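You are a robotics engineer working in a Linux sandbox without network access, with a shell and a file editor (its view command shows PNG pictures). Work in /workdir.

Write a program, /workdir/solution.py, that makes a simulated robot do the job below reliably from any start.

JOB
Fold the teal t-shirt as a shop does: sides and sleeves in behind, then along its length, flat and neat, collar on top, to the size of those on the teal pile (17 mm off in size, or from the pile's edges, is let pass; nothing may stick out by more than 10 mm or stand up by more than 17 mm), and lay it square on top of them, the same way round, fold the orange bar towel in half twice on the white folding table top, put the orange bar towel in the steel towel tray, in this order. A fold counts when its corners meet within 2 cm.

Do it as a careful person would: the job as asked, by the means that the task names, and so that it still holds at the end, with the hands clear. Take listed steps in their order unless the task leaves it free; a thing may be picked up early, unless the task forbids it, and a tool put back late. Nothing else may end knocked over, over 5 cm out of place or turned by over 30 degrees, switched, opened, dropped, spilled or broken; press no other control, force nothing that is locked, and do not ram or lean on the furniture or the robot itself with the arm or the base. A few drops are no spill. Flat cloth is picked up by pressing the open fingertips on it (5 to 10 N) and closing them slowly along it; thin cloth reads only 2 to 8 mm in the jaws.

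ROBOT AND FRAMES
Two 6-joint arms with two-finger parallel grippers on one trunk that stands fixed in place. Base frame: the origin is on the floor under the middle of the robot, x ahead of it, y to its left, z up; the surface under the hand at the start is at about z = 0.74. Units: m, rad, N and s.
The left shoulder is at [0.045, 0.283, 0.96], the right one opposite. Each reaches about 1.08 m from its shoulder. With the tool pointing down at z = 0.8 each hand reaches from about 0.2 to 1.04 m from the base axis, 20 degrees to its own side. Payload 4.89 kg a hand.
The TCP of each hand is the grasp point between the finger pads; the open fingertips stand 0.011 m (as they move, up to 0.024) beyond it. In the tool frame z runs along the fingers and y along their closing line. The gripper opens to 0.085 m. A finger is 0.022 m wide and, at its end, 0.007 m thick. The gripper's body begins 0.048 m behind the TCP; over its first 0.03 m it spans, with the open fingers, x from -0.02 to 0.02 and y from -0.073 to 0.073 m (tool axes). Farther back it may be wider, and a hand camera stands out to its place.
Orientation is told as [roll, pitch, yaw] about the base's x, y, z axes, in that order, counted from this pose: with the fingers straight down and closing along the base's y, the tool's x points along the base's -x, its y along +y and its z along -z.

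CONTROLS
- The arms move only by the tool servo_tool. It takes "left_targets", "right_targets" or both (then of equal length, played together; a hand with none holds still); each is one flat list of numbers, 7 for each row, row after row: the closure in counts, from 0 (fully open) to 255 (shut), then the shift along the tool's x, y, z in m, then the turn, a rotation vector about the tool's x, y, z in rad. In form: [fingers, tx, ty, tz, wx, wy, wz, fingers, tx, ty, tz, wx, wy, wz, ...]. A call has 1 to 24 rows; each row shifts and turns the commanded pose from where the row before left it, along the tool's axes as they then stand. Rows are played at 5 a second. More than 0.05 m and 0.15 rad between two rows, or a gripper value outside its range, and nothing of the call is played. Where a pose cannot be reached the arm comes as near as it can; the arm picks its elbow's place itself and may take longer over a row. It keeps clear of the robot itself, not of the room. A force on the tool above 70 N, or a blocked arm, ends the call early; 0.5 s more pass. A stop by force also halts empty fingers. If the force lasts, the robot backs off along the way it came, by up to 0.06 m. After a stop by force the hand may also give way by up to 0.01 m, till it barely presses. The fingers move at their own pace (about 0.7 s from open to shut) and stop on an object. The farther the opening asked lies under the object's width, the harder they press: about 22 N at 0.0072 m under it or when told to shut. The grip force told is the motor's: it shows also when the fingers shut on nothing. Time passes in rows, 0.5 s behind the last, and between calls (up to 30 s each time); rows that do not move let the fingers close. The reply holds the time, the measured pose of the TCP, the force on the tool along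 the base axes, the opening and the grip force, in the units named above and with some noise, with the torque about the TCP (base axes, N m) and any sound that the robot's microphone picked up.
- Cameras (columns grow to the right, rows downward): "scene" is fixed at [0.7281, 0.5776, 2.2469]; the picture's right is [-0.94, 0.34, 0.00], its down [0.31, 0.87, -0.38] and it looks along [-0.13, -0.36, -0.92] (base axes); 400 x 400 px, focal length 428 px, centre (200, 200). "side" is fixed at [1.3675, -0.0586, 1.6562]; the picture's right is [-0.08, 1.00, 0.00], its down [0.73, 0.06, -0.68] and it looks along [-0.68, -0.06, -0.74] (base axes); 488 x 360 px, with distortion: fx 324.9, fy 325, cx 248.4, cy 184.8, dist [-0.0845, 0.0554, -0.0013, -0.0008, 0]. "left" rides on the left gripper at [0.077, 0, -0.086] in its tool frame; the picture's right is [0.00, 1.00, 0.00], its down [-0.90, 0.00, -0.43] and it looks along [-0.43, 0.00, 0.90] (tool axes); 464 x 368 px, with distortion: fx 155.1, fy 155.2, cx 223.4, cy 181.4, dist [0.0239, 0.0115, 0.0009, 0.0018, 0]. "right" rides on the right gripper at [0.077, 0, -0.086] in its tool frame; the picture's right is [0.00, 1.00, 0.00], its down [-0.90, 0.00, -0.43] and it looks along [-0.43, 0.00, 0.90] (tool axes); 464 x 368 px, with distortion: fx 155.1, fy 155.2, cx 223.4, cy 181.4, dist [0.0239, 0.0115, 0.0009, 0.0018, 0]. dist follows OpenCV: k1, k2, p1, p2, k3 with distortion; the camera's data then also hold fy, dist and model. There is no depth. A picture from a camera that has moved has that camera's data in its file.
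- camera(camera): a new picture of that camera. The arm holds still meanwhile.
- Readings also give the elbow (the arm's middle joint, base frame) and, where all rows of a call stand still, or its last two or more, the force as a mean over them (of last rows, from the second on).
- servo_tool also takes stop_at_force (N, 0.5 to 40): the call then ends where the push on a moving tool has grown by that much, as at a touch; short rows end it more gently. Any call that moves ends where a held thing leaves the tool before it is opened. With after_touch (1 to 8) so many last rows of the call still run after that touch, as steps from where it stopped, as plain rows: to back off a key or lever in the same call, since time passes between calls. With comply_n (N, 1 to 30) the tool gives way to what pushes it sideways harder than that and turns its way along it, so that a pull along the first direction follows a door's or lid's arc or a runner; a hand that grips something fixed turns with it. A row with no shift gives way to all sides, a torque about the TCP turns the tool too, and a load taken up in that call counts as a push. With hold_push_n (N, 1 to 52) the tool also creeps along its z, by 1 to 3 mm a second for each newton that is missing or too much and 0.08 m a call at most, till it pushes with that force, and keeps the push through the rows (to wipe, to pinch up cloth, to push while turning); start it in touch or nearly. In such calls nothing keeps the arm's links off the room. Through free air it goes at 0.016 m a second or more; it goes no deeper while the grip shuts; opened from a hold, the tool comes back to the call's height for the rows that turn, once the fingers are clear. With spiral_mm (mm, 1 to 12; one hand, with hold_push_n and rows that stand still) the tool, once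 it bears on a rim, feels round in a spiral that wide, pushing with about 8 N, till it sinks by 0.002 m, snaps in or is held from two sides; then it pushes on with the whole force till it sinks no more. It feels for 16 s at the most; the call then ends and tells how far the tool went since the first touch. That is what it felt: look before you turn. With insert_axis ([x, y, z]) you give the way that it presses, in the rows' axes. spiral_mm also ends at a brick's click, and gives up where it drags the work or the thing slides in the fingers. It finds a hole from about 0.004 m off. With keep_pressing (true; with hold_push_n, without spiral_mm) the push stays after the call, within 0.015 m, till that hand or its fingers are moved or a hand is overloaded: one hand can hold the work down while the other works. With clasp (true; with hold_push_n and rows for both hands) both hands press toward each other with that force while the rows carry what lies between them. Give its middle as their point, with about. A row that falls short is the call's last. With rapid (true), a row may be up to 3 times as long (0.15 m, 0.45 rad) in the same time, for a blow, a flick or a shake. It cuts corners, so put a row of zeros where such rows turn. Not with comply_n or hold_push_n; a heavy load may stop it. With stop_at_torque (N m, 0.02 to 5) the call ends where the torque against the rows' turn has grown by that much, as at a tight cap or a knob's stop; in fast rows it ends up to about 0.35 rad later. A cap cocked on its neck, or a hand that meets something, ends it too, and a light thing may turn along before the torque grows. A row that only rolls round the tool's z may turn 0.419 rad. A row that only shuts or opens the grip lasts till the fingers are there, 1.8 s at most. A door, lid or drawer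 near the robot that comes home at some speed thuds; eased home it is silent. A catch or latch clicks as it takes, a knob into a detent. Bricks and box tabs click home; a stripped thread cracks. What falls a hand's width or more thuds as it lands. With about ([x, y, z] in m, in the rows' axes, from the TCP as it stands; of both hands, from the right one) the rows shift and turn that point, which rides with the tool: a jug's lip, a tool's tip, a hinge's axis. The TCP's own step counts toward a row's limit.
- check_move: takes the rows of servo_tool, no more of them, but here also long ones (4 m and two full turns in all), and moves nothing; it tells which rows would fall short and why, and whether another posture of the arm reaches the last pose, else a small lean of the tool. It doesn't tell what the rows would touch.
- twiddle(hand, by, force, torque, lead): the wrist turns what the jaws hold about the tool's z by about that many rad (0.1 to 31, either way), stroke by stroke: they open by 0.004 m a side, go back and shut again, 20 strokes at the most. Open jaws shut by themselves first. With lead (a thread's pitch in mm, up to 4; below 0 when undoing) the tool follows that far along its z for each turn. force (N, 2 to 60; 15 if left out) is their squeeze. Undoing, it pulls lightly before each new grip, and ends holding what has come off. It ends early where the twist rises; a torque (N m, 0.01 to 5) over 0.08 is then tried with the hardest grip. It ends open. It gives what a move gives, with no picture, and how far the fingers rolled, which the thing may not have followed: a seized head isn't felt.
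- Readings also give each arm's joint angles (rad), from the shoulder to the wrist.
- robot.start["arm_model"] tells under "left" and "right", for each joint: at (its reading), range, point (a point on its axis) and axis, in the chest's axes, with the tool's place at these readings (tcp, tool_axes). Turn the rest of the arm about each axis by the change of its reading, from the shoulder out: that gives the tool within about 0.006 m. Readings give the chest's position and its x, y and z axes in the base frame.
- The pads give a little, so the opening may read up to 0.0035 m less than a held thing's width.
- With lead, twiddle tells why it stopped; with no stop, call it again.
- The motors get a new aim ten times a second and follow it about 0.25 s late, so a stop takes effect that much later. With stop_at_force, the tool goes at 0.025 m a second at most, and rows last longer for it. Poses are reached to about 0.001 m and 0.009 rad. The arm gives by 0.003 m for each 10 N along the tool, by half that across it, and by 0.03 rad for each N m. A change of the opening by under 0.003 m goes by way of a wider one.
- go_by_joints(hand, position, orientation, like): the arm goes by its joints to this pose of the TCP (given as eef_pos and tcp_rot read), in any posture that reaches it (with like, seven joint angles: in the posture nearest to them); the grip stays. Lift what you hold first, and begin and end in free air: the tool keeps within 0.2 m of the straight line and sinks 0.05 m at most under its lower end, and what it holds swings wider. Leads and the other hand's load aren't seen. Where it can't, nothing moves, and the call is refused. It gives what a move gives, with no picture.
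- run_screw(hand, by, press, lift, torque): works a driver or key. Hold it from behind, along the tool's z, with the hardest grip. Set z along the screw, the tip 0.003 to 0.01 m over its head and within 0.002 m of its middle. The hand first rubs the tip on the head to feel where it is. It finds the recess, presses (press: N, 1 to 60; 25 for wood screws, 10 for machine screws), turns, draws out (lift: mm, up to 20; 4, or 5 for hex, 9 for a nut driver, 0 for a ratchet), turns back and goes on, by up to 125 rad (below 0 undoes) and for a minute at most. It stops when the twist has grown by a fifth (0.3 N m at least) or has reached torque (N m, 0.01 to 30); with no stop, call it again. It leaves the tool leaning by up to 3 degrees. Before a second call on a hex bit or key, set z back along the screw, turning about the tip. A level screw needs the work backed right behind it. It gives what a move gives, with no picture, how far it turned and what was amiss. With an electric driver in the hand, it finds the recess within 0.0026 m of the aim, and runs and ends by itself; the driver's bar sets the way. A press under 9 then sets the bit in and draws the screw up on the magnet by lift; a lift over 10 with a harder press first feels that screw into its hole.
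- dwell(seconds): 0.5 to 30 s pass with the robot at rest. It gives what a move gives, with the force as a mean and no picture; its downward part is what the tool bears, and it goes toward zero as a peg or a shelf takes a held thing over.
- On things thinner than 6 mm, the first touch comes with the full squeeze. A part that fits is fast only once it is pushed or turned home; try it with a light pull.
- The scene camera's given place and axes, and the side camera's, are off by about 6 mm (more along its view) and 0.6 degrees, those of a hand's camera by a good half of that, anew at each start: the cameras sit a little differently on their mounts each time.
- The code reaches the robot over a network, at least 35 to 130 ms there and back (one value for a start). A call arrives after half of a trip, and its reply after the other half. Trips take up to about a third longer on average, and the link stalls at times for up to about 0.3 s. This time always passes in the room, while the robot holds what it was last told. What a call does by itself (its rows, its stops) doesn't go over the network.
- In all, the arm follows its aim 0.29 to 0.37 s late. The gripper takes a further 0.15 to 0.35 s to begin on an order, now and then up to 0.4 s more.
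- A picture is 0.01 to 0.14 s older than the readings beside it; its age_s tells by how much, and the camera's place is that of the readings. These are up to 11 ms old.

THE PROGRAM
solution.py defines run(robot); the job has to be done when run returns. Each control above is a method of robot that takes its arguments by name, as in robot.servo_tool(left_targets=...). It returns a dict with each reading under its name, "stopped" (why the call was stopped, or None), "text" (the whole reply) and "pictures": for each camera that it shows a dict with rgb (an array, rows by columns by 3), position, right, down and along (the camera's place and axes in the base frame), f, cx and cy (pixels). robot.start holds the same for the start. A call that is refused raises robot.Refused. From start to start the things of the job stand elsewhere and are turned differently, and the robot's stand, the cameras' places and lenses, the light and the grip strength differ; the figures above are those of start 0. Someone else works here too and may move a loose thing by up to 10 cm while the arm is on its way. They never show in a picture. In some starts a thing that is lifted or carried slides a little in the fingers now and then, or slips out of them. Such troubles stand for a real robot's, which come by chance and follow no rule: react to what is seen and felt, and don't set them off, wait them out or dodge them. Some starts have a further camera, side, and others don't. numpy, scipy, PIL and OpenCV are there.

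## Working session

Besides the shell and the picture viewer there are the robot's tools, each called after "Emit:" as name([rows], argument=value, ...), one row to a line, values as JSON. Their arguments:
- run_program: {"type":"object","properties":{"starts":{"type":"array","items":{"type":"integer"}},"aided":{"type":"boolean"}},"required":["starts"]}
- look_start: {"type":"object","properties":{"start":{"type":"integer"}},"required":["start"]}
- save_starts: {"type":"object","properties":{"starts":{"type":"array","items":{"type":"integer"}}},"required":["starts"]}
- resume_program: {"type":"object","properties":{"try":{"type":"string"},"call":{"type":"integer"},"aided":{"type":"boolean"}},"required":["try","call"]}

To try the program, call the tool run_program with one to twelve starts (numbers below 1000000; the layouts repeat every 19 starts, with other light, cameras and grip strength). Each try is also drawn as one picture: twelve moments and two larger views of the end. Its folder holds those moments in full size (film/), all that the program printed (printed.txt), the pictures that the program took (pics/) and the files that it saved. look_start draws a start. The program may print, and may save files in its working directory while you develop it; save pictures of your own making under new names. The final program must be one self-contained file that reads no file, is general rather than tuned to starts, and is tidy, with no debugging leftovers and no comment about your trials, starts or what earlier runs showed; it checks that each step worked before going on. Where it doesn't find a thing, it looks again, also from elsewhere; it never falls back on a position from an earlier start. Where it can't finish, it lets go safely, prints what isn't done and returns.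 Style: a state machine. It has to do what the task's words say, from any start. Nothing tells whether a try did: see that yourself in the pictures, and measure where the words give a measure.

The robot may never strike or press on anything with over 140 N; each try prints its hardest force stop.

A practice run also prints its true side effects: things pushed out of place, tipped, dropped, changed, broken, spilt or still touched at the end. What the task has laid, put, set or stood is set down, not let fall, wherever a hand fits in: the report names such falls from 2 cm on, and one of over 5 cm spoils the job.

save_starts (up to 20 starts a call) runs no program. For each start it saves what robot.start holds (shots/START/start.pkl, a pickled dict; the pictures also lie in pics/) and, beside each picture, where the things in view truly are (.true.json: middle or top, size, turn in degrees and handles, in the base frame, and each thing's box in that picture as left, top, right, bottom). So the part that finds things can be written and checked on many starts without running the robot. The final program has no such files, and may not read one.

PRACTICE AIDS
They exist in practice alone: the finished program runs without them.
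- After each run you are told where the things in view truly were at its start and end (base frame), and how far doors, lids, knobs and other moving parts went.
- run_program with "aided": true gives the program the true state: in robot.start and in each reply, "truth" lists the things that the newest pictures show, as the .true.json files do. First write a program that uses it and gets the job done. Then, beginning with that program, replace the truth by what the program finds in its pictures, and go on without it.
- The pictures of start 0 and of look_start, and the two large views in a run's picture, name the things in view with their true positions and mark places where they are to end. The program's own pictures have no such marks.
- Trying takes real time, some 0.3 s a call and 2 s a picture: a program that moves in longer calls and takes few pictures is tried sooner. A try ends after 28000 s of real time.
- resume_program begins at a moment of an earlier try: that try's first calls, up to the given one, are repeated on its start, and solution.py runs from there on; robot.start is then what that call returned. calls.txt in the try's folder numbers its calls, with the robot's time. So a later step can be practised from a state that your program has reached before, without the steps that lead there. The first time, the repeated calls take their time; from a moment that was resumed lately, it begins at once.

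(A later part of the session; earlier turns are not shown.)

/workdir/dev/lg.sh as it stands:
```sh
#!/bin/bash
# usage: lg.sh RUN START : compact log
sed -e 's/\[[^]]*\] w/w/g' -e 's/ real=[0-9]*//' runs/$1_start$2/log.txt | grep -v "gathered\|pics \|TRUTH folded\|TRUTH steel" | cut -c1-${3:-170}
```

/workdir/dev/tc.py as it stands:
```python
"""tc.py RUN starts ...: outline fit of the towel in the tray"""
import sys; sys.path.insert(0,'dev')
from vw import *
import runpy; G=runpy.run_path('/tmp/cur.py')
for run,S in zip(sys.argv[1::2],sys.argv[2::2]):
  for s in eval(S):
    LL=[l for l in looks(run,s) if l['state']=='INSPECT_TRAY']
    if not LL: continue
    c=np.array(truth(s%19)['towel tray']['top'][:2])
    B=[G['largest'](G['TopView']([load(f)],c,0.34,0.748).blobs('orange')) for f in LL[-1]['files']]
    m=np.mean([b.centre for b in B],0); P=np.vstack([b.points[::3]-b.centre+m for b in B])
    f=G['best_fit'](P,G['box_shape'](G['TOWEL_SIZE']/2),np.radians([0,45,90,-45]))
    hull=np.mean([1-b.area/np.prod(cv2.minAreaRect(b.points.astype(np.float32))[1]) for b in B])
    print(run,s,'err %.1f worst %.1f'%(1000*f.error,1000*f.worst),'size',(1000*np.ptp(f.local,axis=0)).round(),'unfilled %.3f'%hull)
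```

Emit:
run_program(starts=[228,236,242,246,244,231,241,237,234,229,235,232], aided=true)

```text
start 228: the program ran to its end; ended at 409 s after 164 calls; force stops 0; side effects: none; picture: runs/020_start228/film.png
truly, at the start (base frame, m): teal t-shirt middle [0.689, 0.05, 0.742]; orange bar towel middle [0.774, -0.39, 0.741]; white folding table top top [0.62, 0.05, 0.74], turned 90.0 degrees; towel tray top [0.432, 0.435, 0.744], turned -90.0 degrees; steel towel tray middle [0.432, 0.435, 0.75], turned -90.0 degrees; folded teal t-shirt middle [0.74, 0.412, 0.771], turned 119.0 degrees
truly, at the end (base frame, m): teal t-shirt middle [0.753, 0.42, 0.793]; orange bar towel middle [0.432, 0.435, 0.748]; white folding table top top [0.62, 0.05, 0.74], turned 90.0 degrees; towel tray top [0.432, 0.435, 0.744], turned -90.0 degrees; steel towel tray middle [0.432, 0.435, 0.75], turned -90.0 degrees; folded teal t-shirt middle [0.74, 0.412, 0.771], turned 119.0 degrees; folded teal t-shirt middle [0.738, 0.423, 0.75], turned 116.0 degrees
Done.

start 236: the program ran to its end; ended at 415 s after 169 calls; force stops 0; side effects: none; picture: runs/020_start236/film.png
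truly, at the start (base frame, m): teal t-shirt middle [0.639, 0.0, 0.742]; orange bar towel middle [0.68, -0.456, 0.741]; white folding table top top [0.57, 0.0, 0.74], turned 90.0 degrees; towel tray top [0.426, 0.453, 0.744], turned -144.0 degrees
truly, at the end (base frame, m): teal t-shirt middle [0.756, 0.387, 0.794]; orange bar towel middle [0.424, 0.452, 0.748]; white folding table top top [0.57, 0.0, 0.74], turned 90.0 degrees; towel tray top [0.426, 0.453, 0.744], turned -144.0 degrees; steel towel tray middle [0.426, 0.453, 0.75], turned -144.0 degrees; folded teal t-shirt middle [0.738, 0.384, 0.771], turned 106.0 degrees; folded teal t-shirt middle [0.736, 0.386, 0.75], turned 103.0 degrees
Done.

start 242: the program ran to its end; ended at 396 s after 162 calls; force stops 0; side effects: none; picture: runs/020_start242/film.png
truly, at the start (base frame, m): teal t-shirt middle [0.739, 0.0, 0.742]; orange bar towel middle [0.776, -0.437, 0.741]; white folding table top top [0.67, 0.0, 0.74], turned 90.0 degrees; towel tray top [0.553, 0.425, 0.744], turned 3.0 degrees; folded teal t-shirt middle [0.873, 0.298, 0.771], turned 91.0 degrees; steel towel tray middle [0.553, 0.425, 0.75], turned 3.0 degrees; folded teal t-shirt middle [0.874, 0.306, 0.75], turned 88.0 degrees
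truly, at the end (base frame, m): teal t-shirt middle [0.89, 0.297, 0.793]; orange bar towel middle [0.55, 0.423, 0.748]; white folding table top top [0.67, 0.0, 0.74], turned 90.0 degrees; towel tray top [0.553, 0.425, 0.744], turned 3.0 degrees; steel towel tray middle [0.553, 0.425, 0.75], turned 3.0 degrees
Done.

start 246: the program ran to its end; ended at 411 s after 169 calls; force stops 0; side effects: none; picture: runs/020_start246/film.png
truly, at the start (base frame, m): teal t-shirt middle [0.639, 0.05, 0.742]; orange bar towel middle [0.682, -0.423, 0.741]; white folding table top top [0.57, 0.05, 0.74], turned 90.0 degrees; towel tray top [0.425, 0.44, 0.744], turned 177.0 degrees; folded teal t-shirt middle [0.728, 0.38, 0.771], turned 109.0 degrees; folded teal t-shirt middle [0.726, 0.385, 0.75], turned 107.0 degrees; steel towel tray middle [0.425, 0.44, 0.75], turned 177.0 degrees
truly, at the end (base frame, m): teal t-shirt middle [0.748, 0.387, 0.793]; orange bar towel middle [0.425, 0.434, 0.748]; white folding table top top [0.57, 0.05, 0.74], turned 90.0 degrees; towel tray top [0.425, 0.44, 0.744], turned 177.0 degrees; steel towel tray middle [0.425, 0.44, 0.75], turned 177.0 degrees; folded teal t-shirt middle [0.728, 0.38, 0.771], turned 109.0 degrees; folded teal t-shirt middle [0.726, 0.385, 0.75], turned 107.0 degrees
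Done.

start 244: the program ran to its end; ended at 388 s after 162 calls; force stops 0; side effects: none; picture: runs/020_start244/film.png
truly, at the start (base frame, m): teal t-shirt middle [0.689, 0.099, 0.742]; orange bar towel middle [0.759, -0.352, 0.741]; white folding table top top [0.62, 0.1, 0.74], turned 90.0 degrees; towel tray top [0.45, 0.551, 0.744], turned 95.0 degrees; folded teal t-shirt middle [0.78, 0.473, 0.771], turned 92.0 degrees; folded teal t-shirt middle [0.78, 0.481, 0.75], turned 90.0 degrees
truly, at the end (base frame, m): teal t-shirt middle [0.784, 0.471, 0.793]; orange bar towel middle [0.444, 0.55, 0.748]; white folding table top top [0.62, 0.1, 0.74], turned 90.0 degrees; towel tray top [0.45, 0.551, 0.744], turned 95.0 degrees; steel towel tray middle [0.45, 0.551, 0.75], turned 95.0 degrees; folded teal t-shirt middle [0.78, 0.473, 0.771], turned 92.0 degrees; folded teal t-shirt middle [0.78, 0.481, 0.75], turned 90.0 degrees
Done.

start 231: the program ran to its end; ended at 422 s after 167 calls; force stops 0; side effects: none; picture: runs/020_start231/film.png
truly, at the start (base frame, m): teal t-shirt middle [0.689, -0.001, 0.742]; orange bar towel middle [0.755, -0.452, 0.741]; white folding table top top [0.62, 0.0, 0.74], turned 90.0 degrees; towel tray top [0.516, 0.42, 0.744], turned 166.0 degrees; steel towel tray middle [0.516, 0.42, 0.75], turned 166.0 degrees
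truly, at the end (base frame, m): teal t-shirt middle [0.828, 0.382, 0.793]; orange bar towel middle [0.511, 0.417, 0.748]; white folding table top top [0.62, 0.0, 0.74], turned 90.0 degrees; towel tray top [0.516, 0.42, 0.744], turned 166.0 degrees; steel towel tray middle [0.516, 0.42, 0.75], turned 166.0 degrees
Done.

start 241: the program ran to its end; ended at 394 s after 164 calls; force stops 0; side effects: none; picture: runs/020_start241/film.png
truly, at the start (base frame, m): teal t-shirt middle [0.689, 0.099, 0.742]; orange bar towel middle [0.769, -0.373, 0.741]; white folding table top top [0.62, 0.1, 0.74], turned 90.0 degrees; towel tray top [0.503, 0.538, 0.744], turned 88.0 degrees
truly, at the end (base frame, m): teal t-shirt middle [0.765, 0.49, 0.793]; orange bar towel middle [0.498, 0.538, 0.748]; white folding table top top [0.62, 0.1, 0.74], turned 90.0 degrees; towel tray top [0.503, 0.538, 0.744], turned 88.0 degrees; steel towel tray middle [0.503, 0.538, 0.75], turned 88.0 degrees; folded teal t-shirt middle [0.76, 0.492, 0.771], turned 90.0 degrees; folded teal t-shirt middle [0.761, 0.501, 0.75], turned 87.0 degrees
Done.

start 237: the program ran to its end; ended at 395 s after 163 calls; force stops 0; side effects: none; picture: runs/020_start237/film.png
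truly, at the start (base frame, m): teal t-shirt middle [0.689, 0.1, 0.742]; orange bar towel middle [0.746, -0.328, 0.741]; white folding table top top [0.62, 0.1, 0.74], turned 90.0 degrees; towel tray top [0.491, 0.531, 0.744], turned -64.0 degrees; folded teal t-shirt middle [0.779, 0.421, 0.771], turned 92.0 degrees; folded teal t-shirt middle [0.779, 0.429, 0.75], turned 90.0 degrees; steel towel tray middle [0.491, 0.531, 0.75], turned -64.0 degrees
truly, at the end (base frame, m): teal t-shirt middle [0.792, 0.422, 0.793]; orange bar towel middle [0.488, 0.528, 0.75]; white folding table top top [0.62, 0.1, 0.74], turned 90.0 degrees; towel tray top [0.491, 0.531, 0.744], turned -64.0 degrees; steel towel tray middle [0.491, 0.531, 0.75], turned -64.0 degrees; folded teal t-shirt middle [0.779, 0.421, 0.771], turned 92.0 degrees
Done.

start 234: the program ran to its end; ended at 421 s after 163 calls; force stops 0; side effects: none; picture: runs/020_start234/film.png
truly, at the start (base frame, m): teal t-shirt middle [0.689, 0.049, 0.742]; orange bar towel middle [0.76, -0.377, 0.741]; white folding table top top [0.62, 0.05, 0.74], turned 90.0 degrees; towel tray top [0.437, 0.504, 0.744], turned 108.0 degrees; folded teal t-shirt middle [0.775, 0.404, 0.771], turned 82.0 degrees; folded teal t-shirt middle [0.777, 0.418, 0.75], turned 80.0 degrees; steel towel tray middle [0.437, 0.504, 0.75], turned 108.0 degrees
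truly, at the end (base frame, m): teal t-shirt middle [0.787, 0.407, 0.794]; orange bar towel middle [0.436, 0.497, 0.748]; white folding table top top [0.62, 0.05, 0.74], turned 90.0 degrees; towel tray top [0.437, 0.504, 0.744], turned 108.0 degrees; steel towel tray middle [0.437, 0.504, 0.75], turned 108.0 degrees; folded teal t-shirt middle [0.775, 0.404, 0.771], turned 82.0 degrees
Done.

start 229: the program ran to its end; ended at 415 s after 161 calls; force stops 0; side effects: none; picture: runs/020_start229/film.png
truly, at the start (base frame, m): teal t-shirt middle [0.661, -0.05, 0.742]; orange bar towel middle [0.619, 0.413, 0.741]; white folding table top top [0.73, -0.05, 0.74], turned -90.0 degrees; towel tray top [0.885, -0.49, 0.744], turned 56.0 degrees; folded teal t-shirt middle [0.581, -0.372, 0.771], turned -100.0 degrees; folded teal t-shirt middle [0.577, -0.384, 0.75], turned -103.0 degrees
truly, at the end (base frame, m): teal t-shirt middle [0.569, -0.374, 0.793]; orange bar towel middle [0.88, -0.489, 0.748]; white folding table top top [0.73, -0.05, 0.74], turned -90.0 degrees; towel tray top [0.885, -0.49, 0.744], turned 56.0 degrees; folded teal t-shirt middle [0.581, -0.372, 0.771], turned -100.0 degrees; folded teal t-shirt middle [0.577, -0.384, 0.75], turned -103.0 degrees
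Done.

start 235: the program ran to its end; ended at 378 s after 155 calls; force stops 0; side effects: none; picture: runs/020_start235/film.png
truly, at the start (base frame, m): teal t-shirt middle [0.661, -0.05, 0.742]; orange bar towel middle [0.634, 0.403, 0.741]; white folding table top top [0.73, -0.05, 0.74], turned -90.0 degrees; towel tray top [0.846, -0.523, 0.744], turned 116.0 degrees; folded teal t-shirt middle [0.549, -0.399, 0.771], turned -81.0 degrees; folded teal t-shirt middle [0.551, -0.402, 0.75], turned -84.0 degrees
truly, at the end (base frame, m): teal t-shirt middle [0.533, -0.397, 0.794]; orange bar towel middle [0.844, -0.525, 0.747]; white folding table top top [0.73, -0.05, 0.74], turned -90.0 degrees; towel tray top [0.846, -0.523, 0.744], turned 116.0 degrees; folded teal t-shirt middle [0.549, -0.399, 0.771], turned -81.0 degrees; folded teal t-shirt middle [0.551, -0.402, 0.75], turned -84.0 degrees
Done.

start 232: the program ran to its end; ended at 403 s after 164 calls; force stops 0; side effects: none; picture: runs/020_start232/film.png
truly, at the start (base frame, m): teal t-shirt middle [0.639, 0.099, 0.742]; orange bar towel middle [0.688, -0.357, 0.741]; white folding table top top [0.57, 0.1, 0.74], turned 90.0 degrees; towel tray top [0.428, 0.576, 0.744], turned 92.0 degrees; folded teal t-shirt middle [0.697, 0.437, 0.771], turned 79.0 degrees; folded teal t-shirt middle [0.7, 0.449, 0.75], turned 76.0 degrees
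truly, at the end (base frame, m): teal t-shirt middle [0.715, 0.437, 0.793]; orange bar towel middle [0.426, 0.573, 0.748]; white folding table top top [0.57, 0.1, 0.74], turned 90.0 degrees; towel tray top [0.428, 0.576, 0.744], turned 92.0 degrees; steel towel tray middle [0.428, 0.576, 0.75], turned 92.0 degrees; folded teal t-shirt middle [0.697, 0.437, 0.771], turned 79.0 degrees; folded teal t-shirt middle [0.7, 0.449, 0.75], turned 76.0 degrees
Done.
```

```bash
cd /workdir; S="[228,236,242,246,244,231,241,237,234,229,235,232]"; python dev/sk.py 020 "$S"; python dev/cs.py 020 "$S" | cut -c1-140; cat dev/motion.py dev/vision.py dev/job.py > /tmp/cur.py; sed -i "s/'err %.1f worst %.1f'%(1000\*f.error,1000\*f.worst)/'err %.1f'%(1000*f.error)/" dev/tc.py; python dev/tc.py 020 "$S"; python dev/co.py 020 "$S" f2,crease 4; cp dev/o.png dev/o1.png; python dev/vw.py 020 "$S" INSPECT_STACK:-1:0:0.001,INSPECT_TRAY:-1:0:0.001 6
```

```text
020  228 L 0 print x  5.1 y -9.3 cw  1.6 | collar  -94   96 w 190 c   1| fold  -80   86 w 166 c   3| len -121  115  236 0.05 0.00 0.813 {}
020  236 L 8 print x -6.3 y -8.9 cw -0.1 | collar  -85   96 w 182 c   6| fold  -88   80 w 168 c  -4| len -118  111  228 0.01 0.00 0.825 {}
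020  242 L14 print x -2.4 y -7.6 cw  1.4 | collar  -84   93 w 176 c   5| fold  -85   79 w 164 c  -3| len -121  114  236 0.04 0.00 0.811 {}
020  246 L18 print x  7.4 y-17.7 cw  0.4 | collar  -88   98 w 186 c   5| fold  -82   82 w 164 c   0| len -121  108  229 0.01 0.00 0.812 {}
020  244 L16 print x  6.9 y -5.3 cw  0.1 | collar  -88  100 w 188 c   6| fold  -89   82 w 171 c  -3| len -110  117  227 0.08 0.03 0.813 {}
020  231 L 3 print x -0.5 y -7.1 cw  0.1 | collar  -91  103 w 194 c   6| fold  -85   80 w 165 c  -3| len -120  115  235 0.06 0.00 0.812 {}
020  241 L13 print x  7.4 y -6.6 cw  0.6 | collar  -96   94 w 190 c  -1| fold  -85   85 w 170 c   0| len -114  120  234 0.08 0.03 0.812 {}
020  237 L 9 print x  2.0 y -1.2 cw  1.4 | collar  -88   98 w 186 c   5| fold  -84   82 w 166 c  -1| len -121  119  239 0.06 0.00 0.811 {}
020  234 L 6 print x 17.3 y -9.7 cw  2.8 | collar  -90  102 w 192 c   6| fold  -79   91 w 170 c   6| len -118  114  232 0.03 0.00 0.817 {}
020  229 L 1 print x  4.6 y -9.4 cw -0.1 | collar  -91  106 w 197 c   8| fold  -86   86 w 172 c   0| len -119  114  234 0.00 0.00 0.811 {}
020  235 L 7 print x -8.8 y -9.9 cw  0.6 | collar  -93  104 w 197 c   6| fold  -90   79 w 169 c  -5| len -125  114  238 0.00 0.00 0.83 {}
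020  232 L 4 print x  2.1 y-18.5 cw  0.6 | collar  -87  110 w 198 c  12| fold  -87   82 w 169 c  -3| len -125  111  236 0.00 0.00 0.81 {}
228 collar [[96, -98], [100, 83]] w 181 fold [[-115, -79], [-115, 77]] w 156 0.813 stack [-0.119 -0.096] [0.117 0.095]  [-0.004 -0.085] [0.4
236 collar [[99, -80], [102, 76]] w 156 fold [[-107, -76], [-116, 86]] w 163 0.825 stack [-0.117 -0.096] [0.112 0.088]  [-0.    -0.088] [0.4
242 collar [[99, -93], [104, 78]] w 171 fold [[-118, -73], [-114, 86]] w 159 0.811 stack [-0.12  -0.092] [0.115 0.087]  [-0.001 -0.091] [0.4
246 collar [[94, -98], [83, 91]] w 189 fold [[-111, -80], [-116, 80]] w 160 0.812 stack [-0.12  -0.098] [0.109 0.089]  [-0.002 -0.083] [0.44
244 collar [[93, -109], [105, 80]] w 190 fold [[-105, -80], [-97, 87]] w 168 0.813 stack [-0.108 -0.103] [0.119 0.09 ]  [-0.004 -0.085] [0.4
231 collar [[83, -109], [103, 85]] w 195 fold [[-111, -72], [-107, 86]] w 158 0.812 stack [-0.117 -0.104] [0.117 0.091]  [-0.006 -0.087] [0.
241 collar [[104, -91], [101, 89]] w 180 fold [[-104, -83], [-109, 74]] w 157 0.812 stack [-0.113 -0.093] [0.122 0.097]  [-0.005 -0.09 ] [0.
237 collar [[105, -96], [104, 81]] w 177 fold [[-114, -74], [-115, 84]] w 158 0.811 stack [-0.119 -0.099] [0.12  0.088]  [-0.001 -0.086] [0.
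234 collar [[98, -101], [96, 76]] w 177 fold [[-107, -84], [-110, 71]] w 155 0.817 stack [-0.115 -0.103] [0.117 0.089]  [-0.006 -0.086] [0.4
229 collar [[88, -109], [91, 92]] w 202 fold [[-106, -85], [-108, 86]] w 170 0.811 stack [-0.117 -0.107] [0.117 0.091]  [-0.002 -0.084] [0.4
235 collar [[78, -107], [100, 92]] w 198 fold [[-100, -59], [-106, 86]] w 145 0.83 stack [-0.123 -0.104] [0.116 0.094]  [-0.001 -0.088] [0.4
232 collar [[83, -108], [92, 81]] w 189 fold [[-119, -75], [-118, 81]] w 156 0.81 stack [-0.124 -0.111] [0.112 0.088]  [-0.006 -0.088] [0.45
020 228 err 1.9 size [176. 138.] unfilled 0.055
020 236 err 1.2 size [171. 130.] unfilled 0.038
020 242 err 1.1 size [172. 131.] unfilled 0.046
020 246 err 1.3 size [170. 131.] unfilled 0.046
020 244 err 1.4 size [175. 136.] unfilled 0.064
020 231 err 1.1 size [174. 133.] unfilled 0.051
020 241 err 1.4 size [176. 132.] unfilled 0.035
020 237 err 1.5 size [179. 134.] unfilled 0.065
020 234 err 1.5 size [178. 134.] unfilled 0.056
020 229 err 1.3 size [175. 132.] unfilled 0.036
020 235 err 1.1 size [176. 131.] unfilled 0.037
020 232 err 1.5 size [176. 134.] unfilled 0.039
```

View /workdir/dev/o.png

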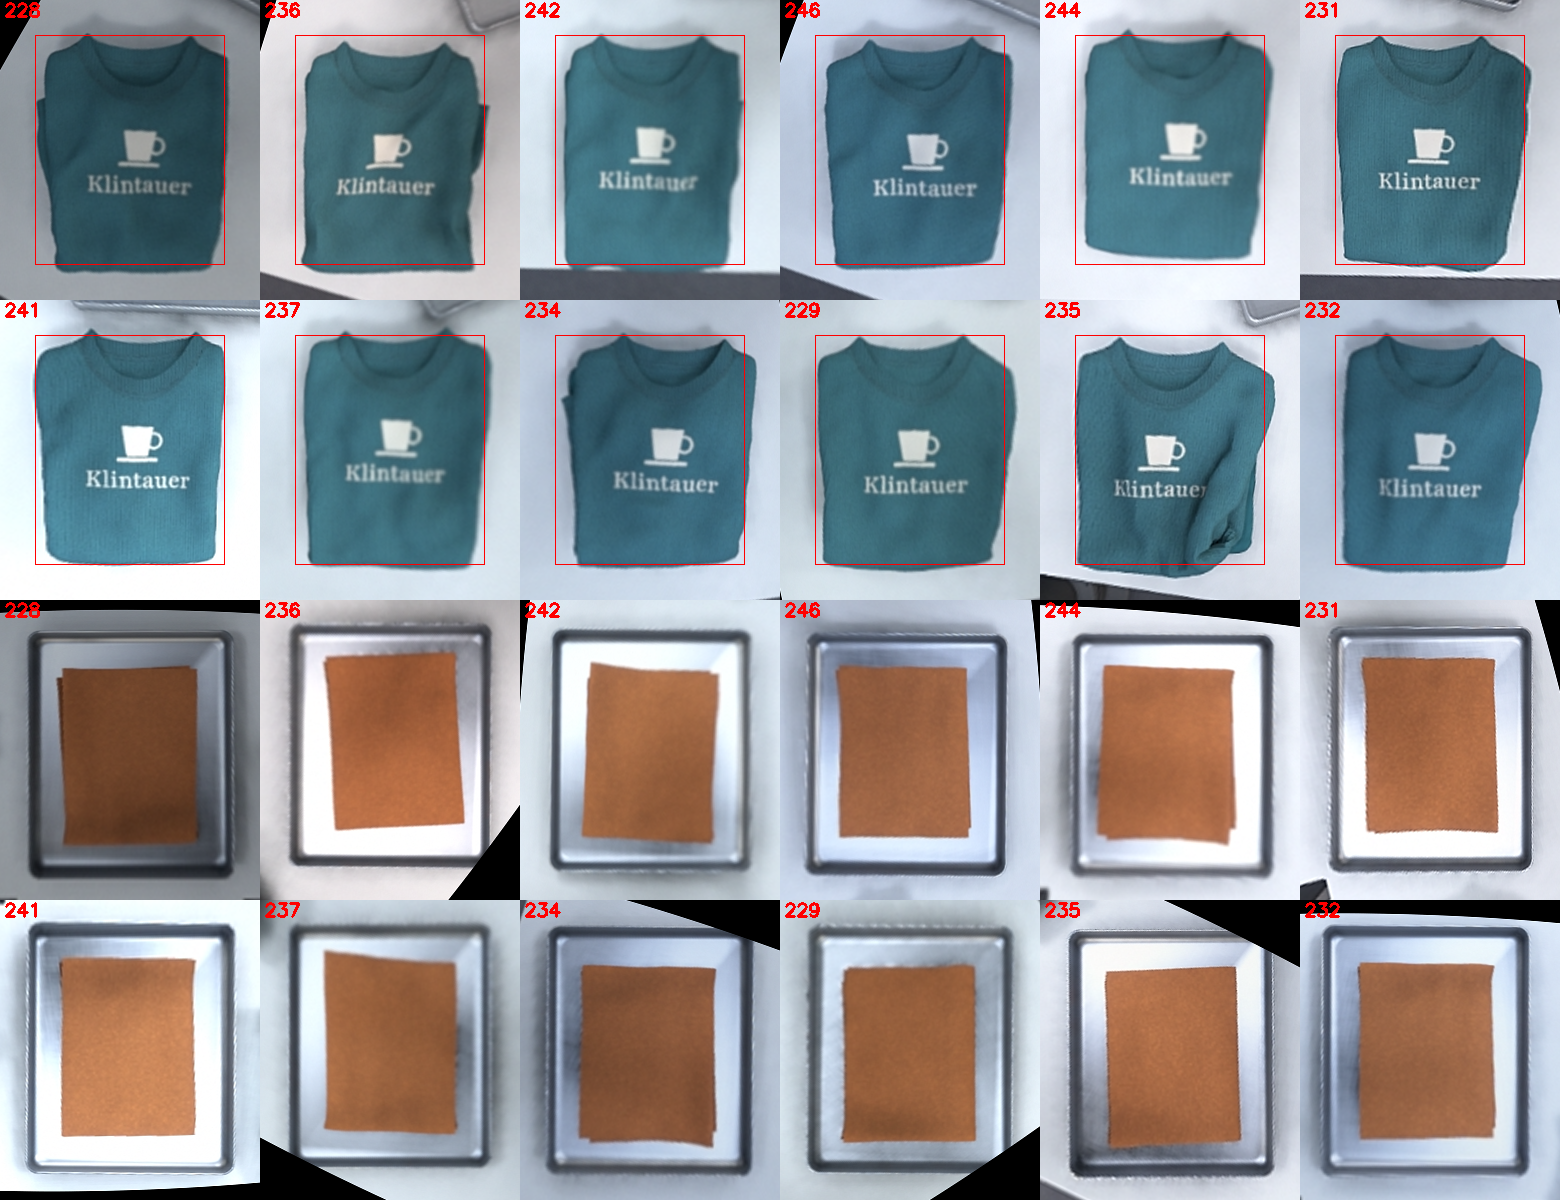

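View /workdir/dev/o1.png

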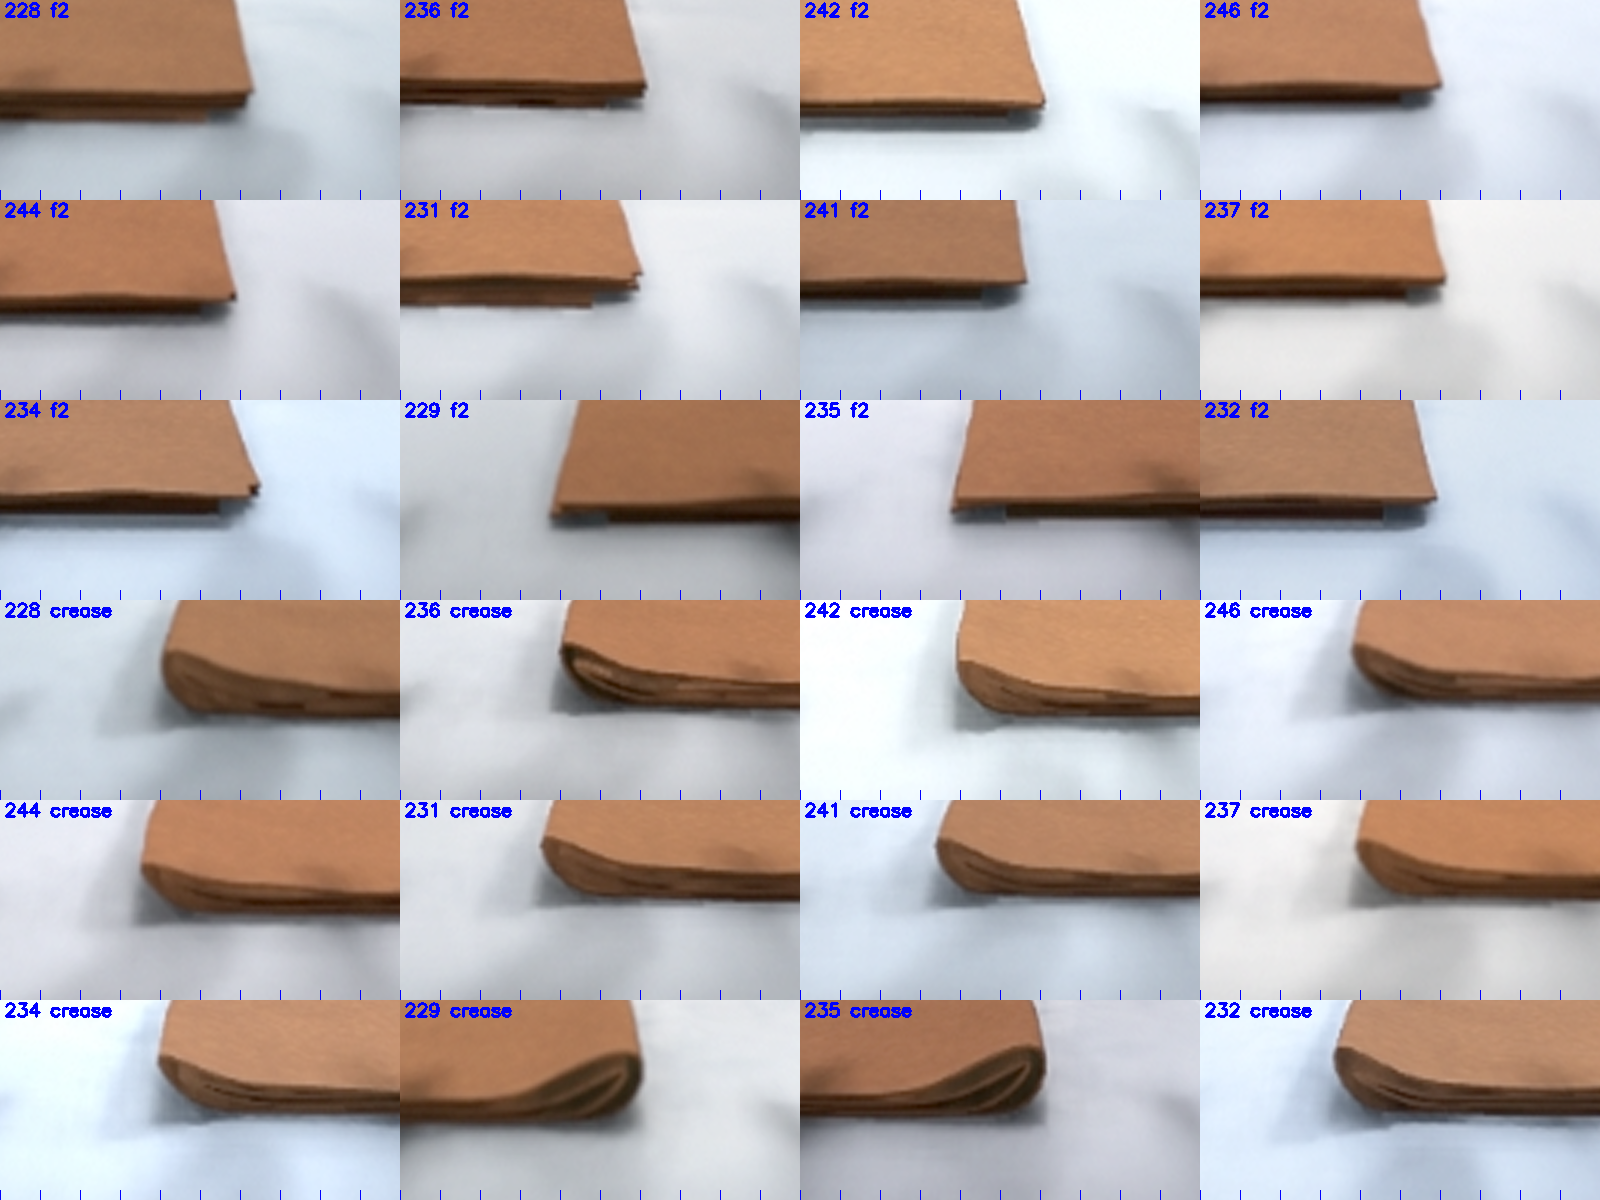

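```bash
cd /workdir; for s in 235 236 234 232; do echo == $s; bash dev/lg.sh 020 $s 150 | sed -n '/^FOLD_FIRST/,/^INSPECT_TOWEL/p' | grep -v "^INSPECT\|   fit\|   pile\|shift" | sed 's/\[\[.*\]\]//; s/\[\[.*//'; done; python dev/vw.py 020 "[235,236,234,232,229,231]" FOLD_SECOND_SIDE:-1:0:0.001,INSPECT_STACK:0:0:0.001,INSPECT_STACK:0:1:0.001,INSPECT_STACK:-1:1:0.001 6
```

```text
== 235
FOLD_FIRST_SIDE t=21.4
   shut t=40.7  | l w3.4 f44 Fz5.6 | r w4.1 f16 Fz6.9
   carried t=43.5  | r w4.1 f15 Fz0.6 | l w3.4 f44 Fz-0.5
   TRUTH teal t [0.661, -0.028, 0.745]  0.76
FOLD_SECOND_SIDE t=59.2
   shut t=74.3  | l w3.2 f44 Fz6.6 | r w3.0 f44 Fz7.4
   carried t=78.9  | r w3.0 f43 Fz-0.1 | l w3.2 f45 Fz0.0
   TRUTH teal t [0.66, 0.001, 0.748]  0.77
LIFT_STRIP t=94.8
   shut t=128.3  | l w7.3 f22 Fz6.2 | r w6.3 f17 Fz6.2
   carried t=131.3  | r w6.0 f16 Fz0.0 | l w7.3 f22 Fz-0.5
LAY_SHIRT t=131.3
   slope early 0.00 short 0.00
   carried t=134.8  | l w6.7 f22 Fz-0.5 | r w6.0 f16 Fz-0.5
   carried t=138.8  | l w6.7 f22 Fz-0.5 | r w6.0 f16 Fz-0.1
   TRUTH teal t [0.536, -0.4, 0.799]  0.835
   stack [-0.113 -0.097] [0.115 0.093]
PAT_STACK t=154.5
   patted t=187.3  | r w85.0 f0 Fz0.1
   TRUTH teal t [0.533, -0.397, 0.794]  0.83
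   stack [-0.123 -0.104] [0.116 0.094]
== 236
FOLD_FIRST_SIDE t=20.5
   shut t=41.8  | l w6.8 f2 Fz5.7 | r w5.4 f4 Fz7.7
   rebite t=48.3  | l w4.0 f6 Fz2.1 | r w3.4 f25 Fz2.8
   rebite t=49.7  | l w3.4 f24 Fz2.6
   carried t=52.4  | r w3.4 f25 Fz0.2 | l w3.4 f25 Fz-0.5
   TRUTH teal t [0.642, -0.02, 0.745]  0.761
FOLD_SECOND_SIDE t=74.6
   shut t=94.2  | l w4.3 f6 Fz5.3 | r w3.4 f24 Fz4.6
   rebite t=96.7  | l w3.3 f16 Fz1.8
   carried t=101.2  | r w3.4 f25 Fz0.9 | l w3.3 f16 Fz1.0
   TRUTH teal t [0.644, -0.051, 0.748]  0.771
LIFT_STRIP t=116.9
   shut t=150.5  | l w7.1 f19 Fz6.1 | r w8.5 f6 Fz5.7
   rebite t=153.0  | r w6.5 f20 Fz1.0
   carried t=156.1  | l w7.1 f18 Fz-0.6 | r w6.5 f21 Fz0.5
LAY_SHIRT t=156.1
   slope early 0.01 short 0.00
   carried t=159.7  | l w7.1 f19 Fz-1.2 | r w6.5 f20 Fz-0.5
   carried t=163.5  | l w7.1 f19 Fz0.5 | r w6.5 f20 Fz-0.4
   carried t=170.4  | l w7.1 f19 Fz0.6
   TRUTH teal t [0.752, 0.388, 0.798]  0.823
   stack [-0.112 -0.095] [0.116 0.085]
PAT_STACK t=184.8
   patted t=216.3  | l w84.7 f0 Fz-0.5
   TRUTH teal t [0.756, 0.387, 0.794]  0.825
   stack [-0.117 -0.096] [0.112 0.088]
== 234
FOLD_FIRST_SIDE t=19.9
   shut t=41.8  | l w5.6 f4 Fz6.0 | r w4.8 f7 Fz4.1
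   rebite t=44.0  | l w3.6 f30 Fz2.0 | r w4.1 f31 Fz1.4
   carried t=46.9  | r w3.5 f31 Fz-0.4 | l w3.6 f31 Fz0.4
   TRUTH teal t [0.693, 0.021, 0.745]  0.762
FOLD_SECOND_SIDE t=63.1
   shut t=82.4  | l w4.7 f6 Fz4.9 | r w5.5 f5 Fz7.1
   rebite t=85.6  | l w3.1 f31 Fz0.5 | r w3.1 f31 Fz1.0
   carried t=89.6  | l w3.1 f30 Fz0.2 | r w3.1 f30 Fz0.4
   TRUTH teal t [0.696, -0.01, 0.749]  0.772
LIFT_STRIP t=106.5
   shut t=140.8  | l w7.9 f10 Fz5.7 | r w7.5 f22 Fz6.9
   rebite t=142.8  | l w6.8 f31 Fz3.2
   carried t=146.1  | l w6.8 f31 Fz-0.2 | r w6.6 f20 Fz-0.8
LAY_SHIRT t=146.1
   slope early 0.03 short 0.00
   carried t=150.2  | l w6.8 f31 Fz-0.3 | r w6.6 f20 Fz-1.4
   carried t=154.2  | l w6.8 f31 Fz0.1 | r w6.4 f19 Fz0.7
   carried t=161.9  | l w6.8 f31 Fz0.2
   TRUTH teal t [0.784, 0.406, 0.802]  0.83
   stack [-0.109 -0.105] [0.116 0.089]
PAT_STACK t=177.0
   patted t=210.5  | l w84.9 f0 Fz-0.3
   TRUTH teal t [0.787, 0.407, 0.794]  0.817
   stack [-0.115 -0.103] [0.117 0.089]
== 232
FOLD_FIRST_SIDE t=19.2
   shut t=37.4  | l w6.6 f3 Fz6.7 | r w3.6 f25 Fz7.2
   rebite t=43.9  | l w4.4 f7 Fz3.6
   rebite t=45.5  | l w3.8 f25 Fz0.1
   carried t=49.1  | l w3.8 f24 Fz-0.3 | r w3.1 f24 Fz0.2
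   TRUTH teal t [0.638, 0.077, 0.745]  0.763
FOLD_SECOND_SIDE t=71.0
   shut t=89.9  | l w5.8 f4 Fz7.7 | r w5.4 f5 Fz6.7
   rebite t=96.6  | l w3.7 f9 Fz2.7 | r w3.6 f10 Fz2.4
   rebite t=98.1  | l w3.3 f25 Fz2.6 | r w3.0 f24 Fz2.5
   carried t=101.8  | l w3.3 f25 Fz0.4 | r w3.0 f25 Fz0.3
   TRUTH teal t [0.642, 0.045, 0.749]  0.772
LIFT_STRIP t=117.2
   shut t=144.7  | l w8.1 f8 Fz7.2 | r w7.1 f22 Fz7.8
   rebite t=151.6  | l w7.0 f13 Fz1.4
   rebite t=153.1  | l w6.8 f25 Fz1.6
   carried t=156.2  | l w6.8 f24 Fz-0.2 | r w7.1 f22 Fz0.2
LAY_SHIRT t=156.2
   slope early 0.00 short 0.00
   carried t=159.8  | l w6.3 f25 Fz-0.2 | r w7.1 f22 Fz-0.5
   carried t=163.8  | l w6.3 f24 Fz0.1 | r w7.1 f21 Fz-0.9
   TRUTH teal t [0.711, 0.437, 0.799]  0.831
   stack [-0.118 -0.107] [0.114 0.093]
PAT_STACK t=179.5
   patted t=212.0  | l w85.1 f0 Fz-0.5
   TRUTH teal t [0.715, 0.437, 0.793]  0.81
   stack [-0.124 -0.111] [0.112 0.088]
```

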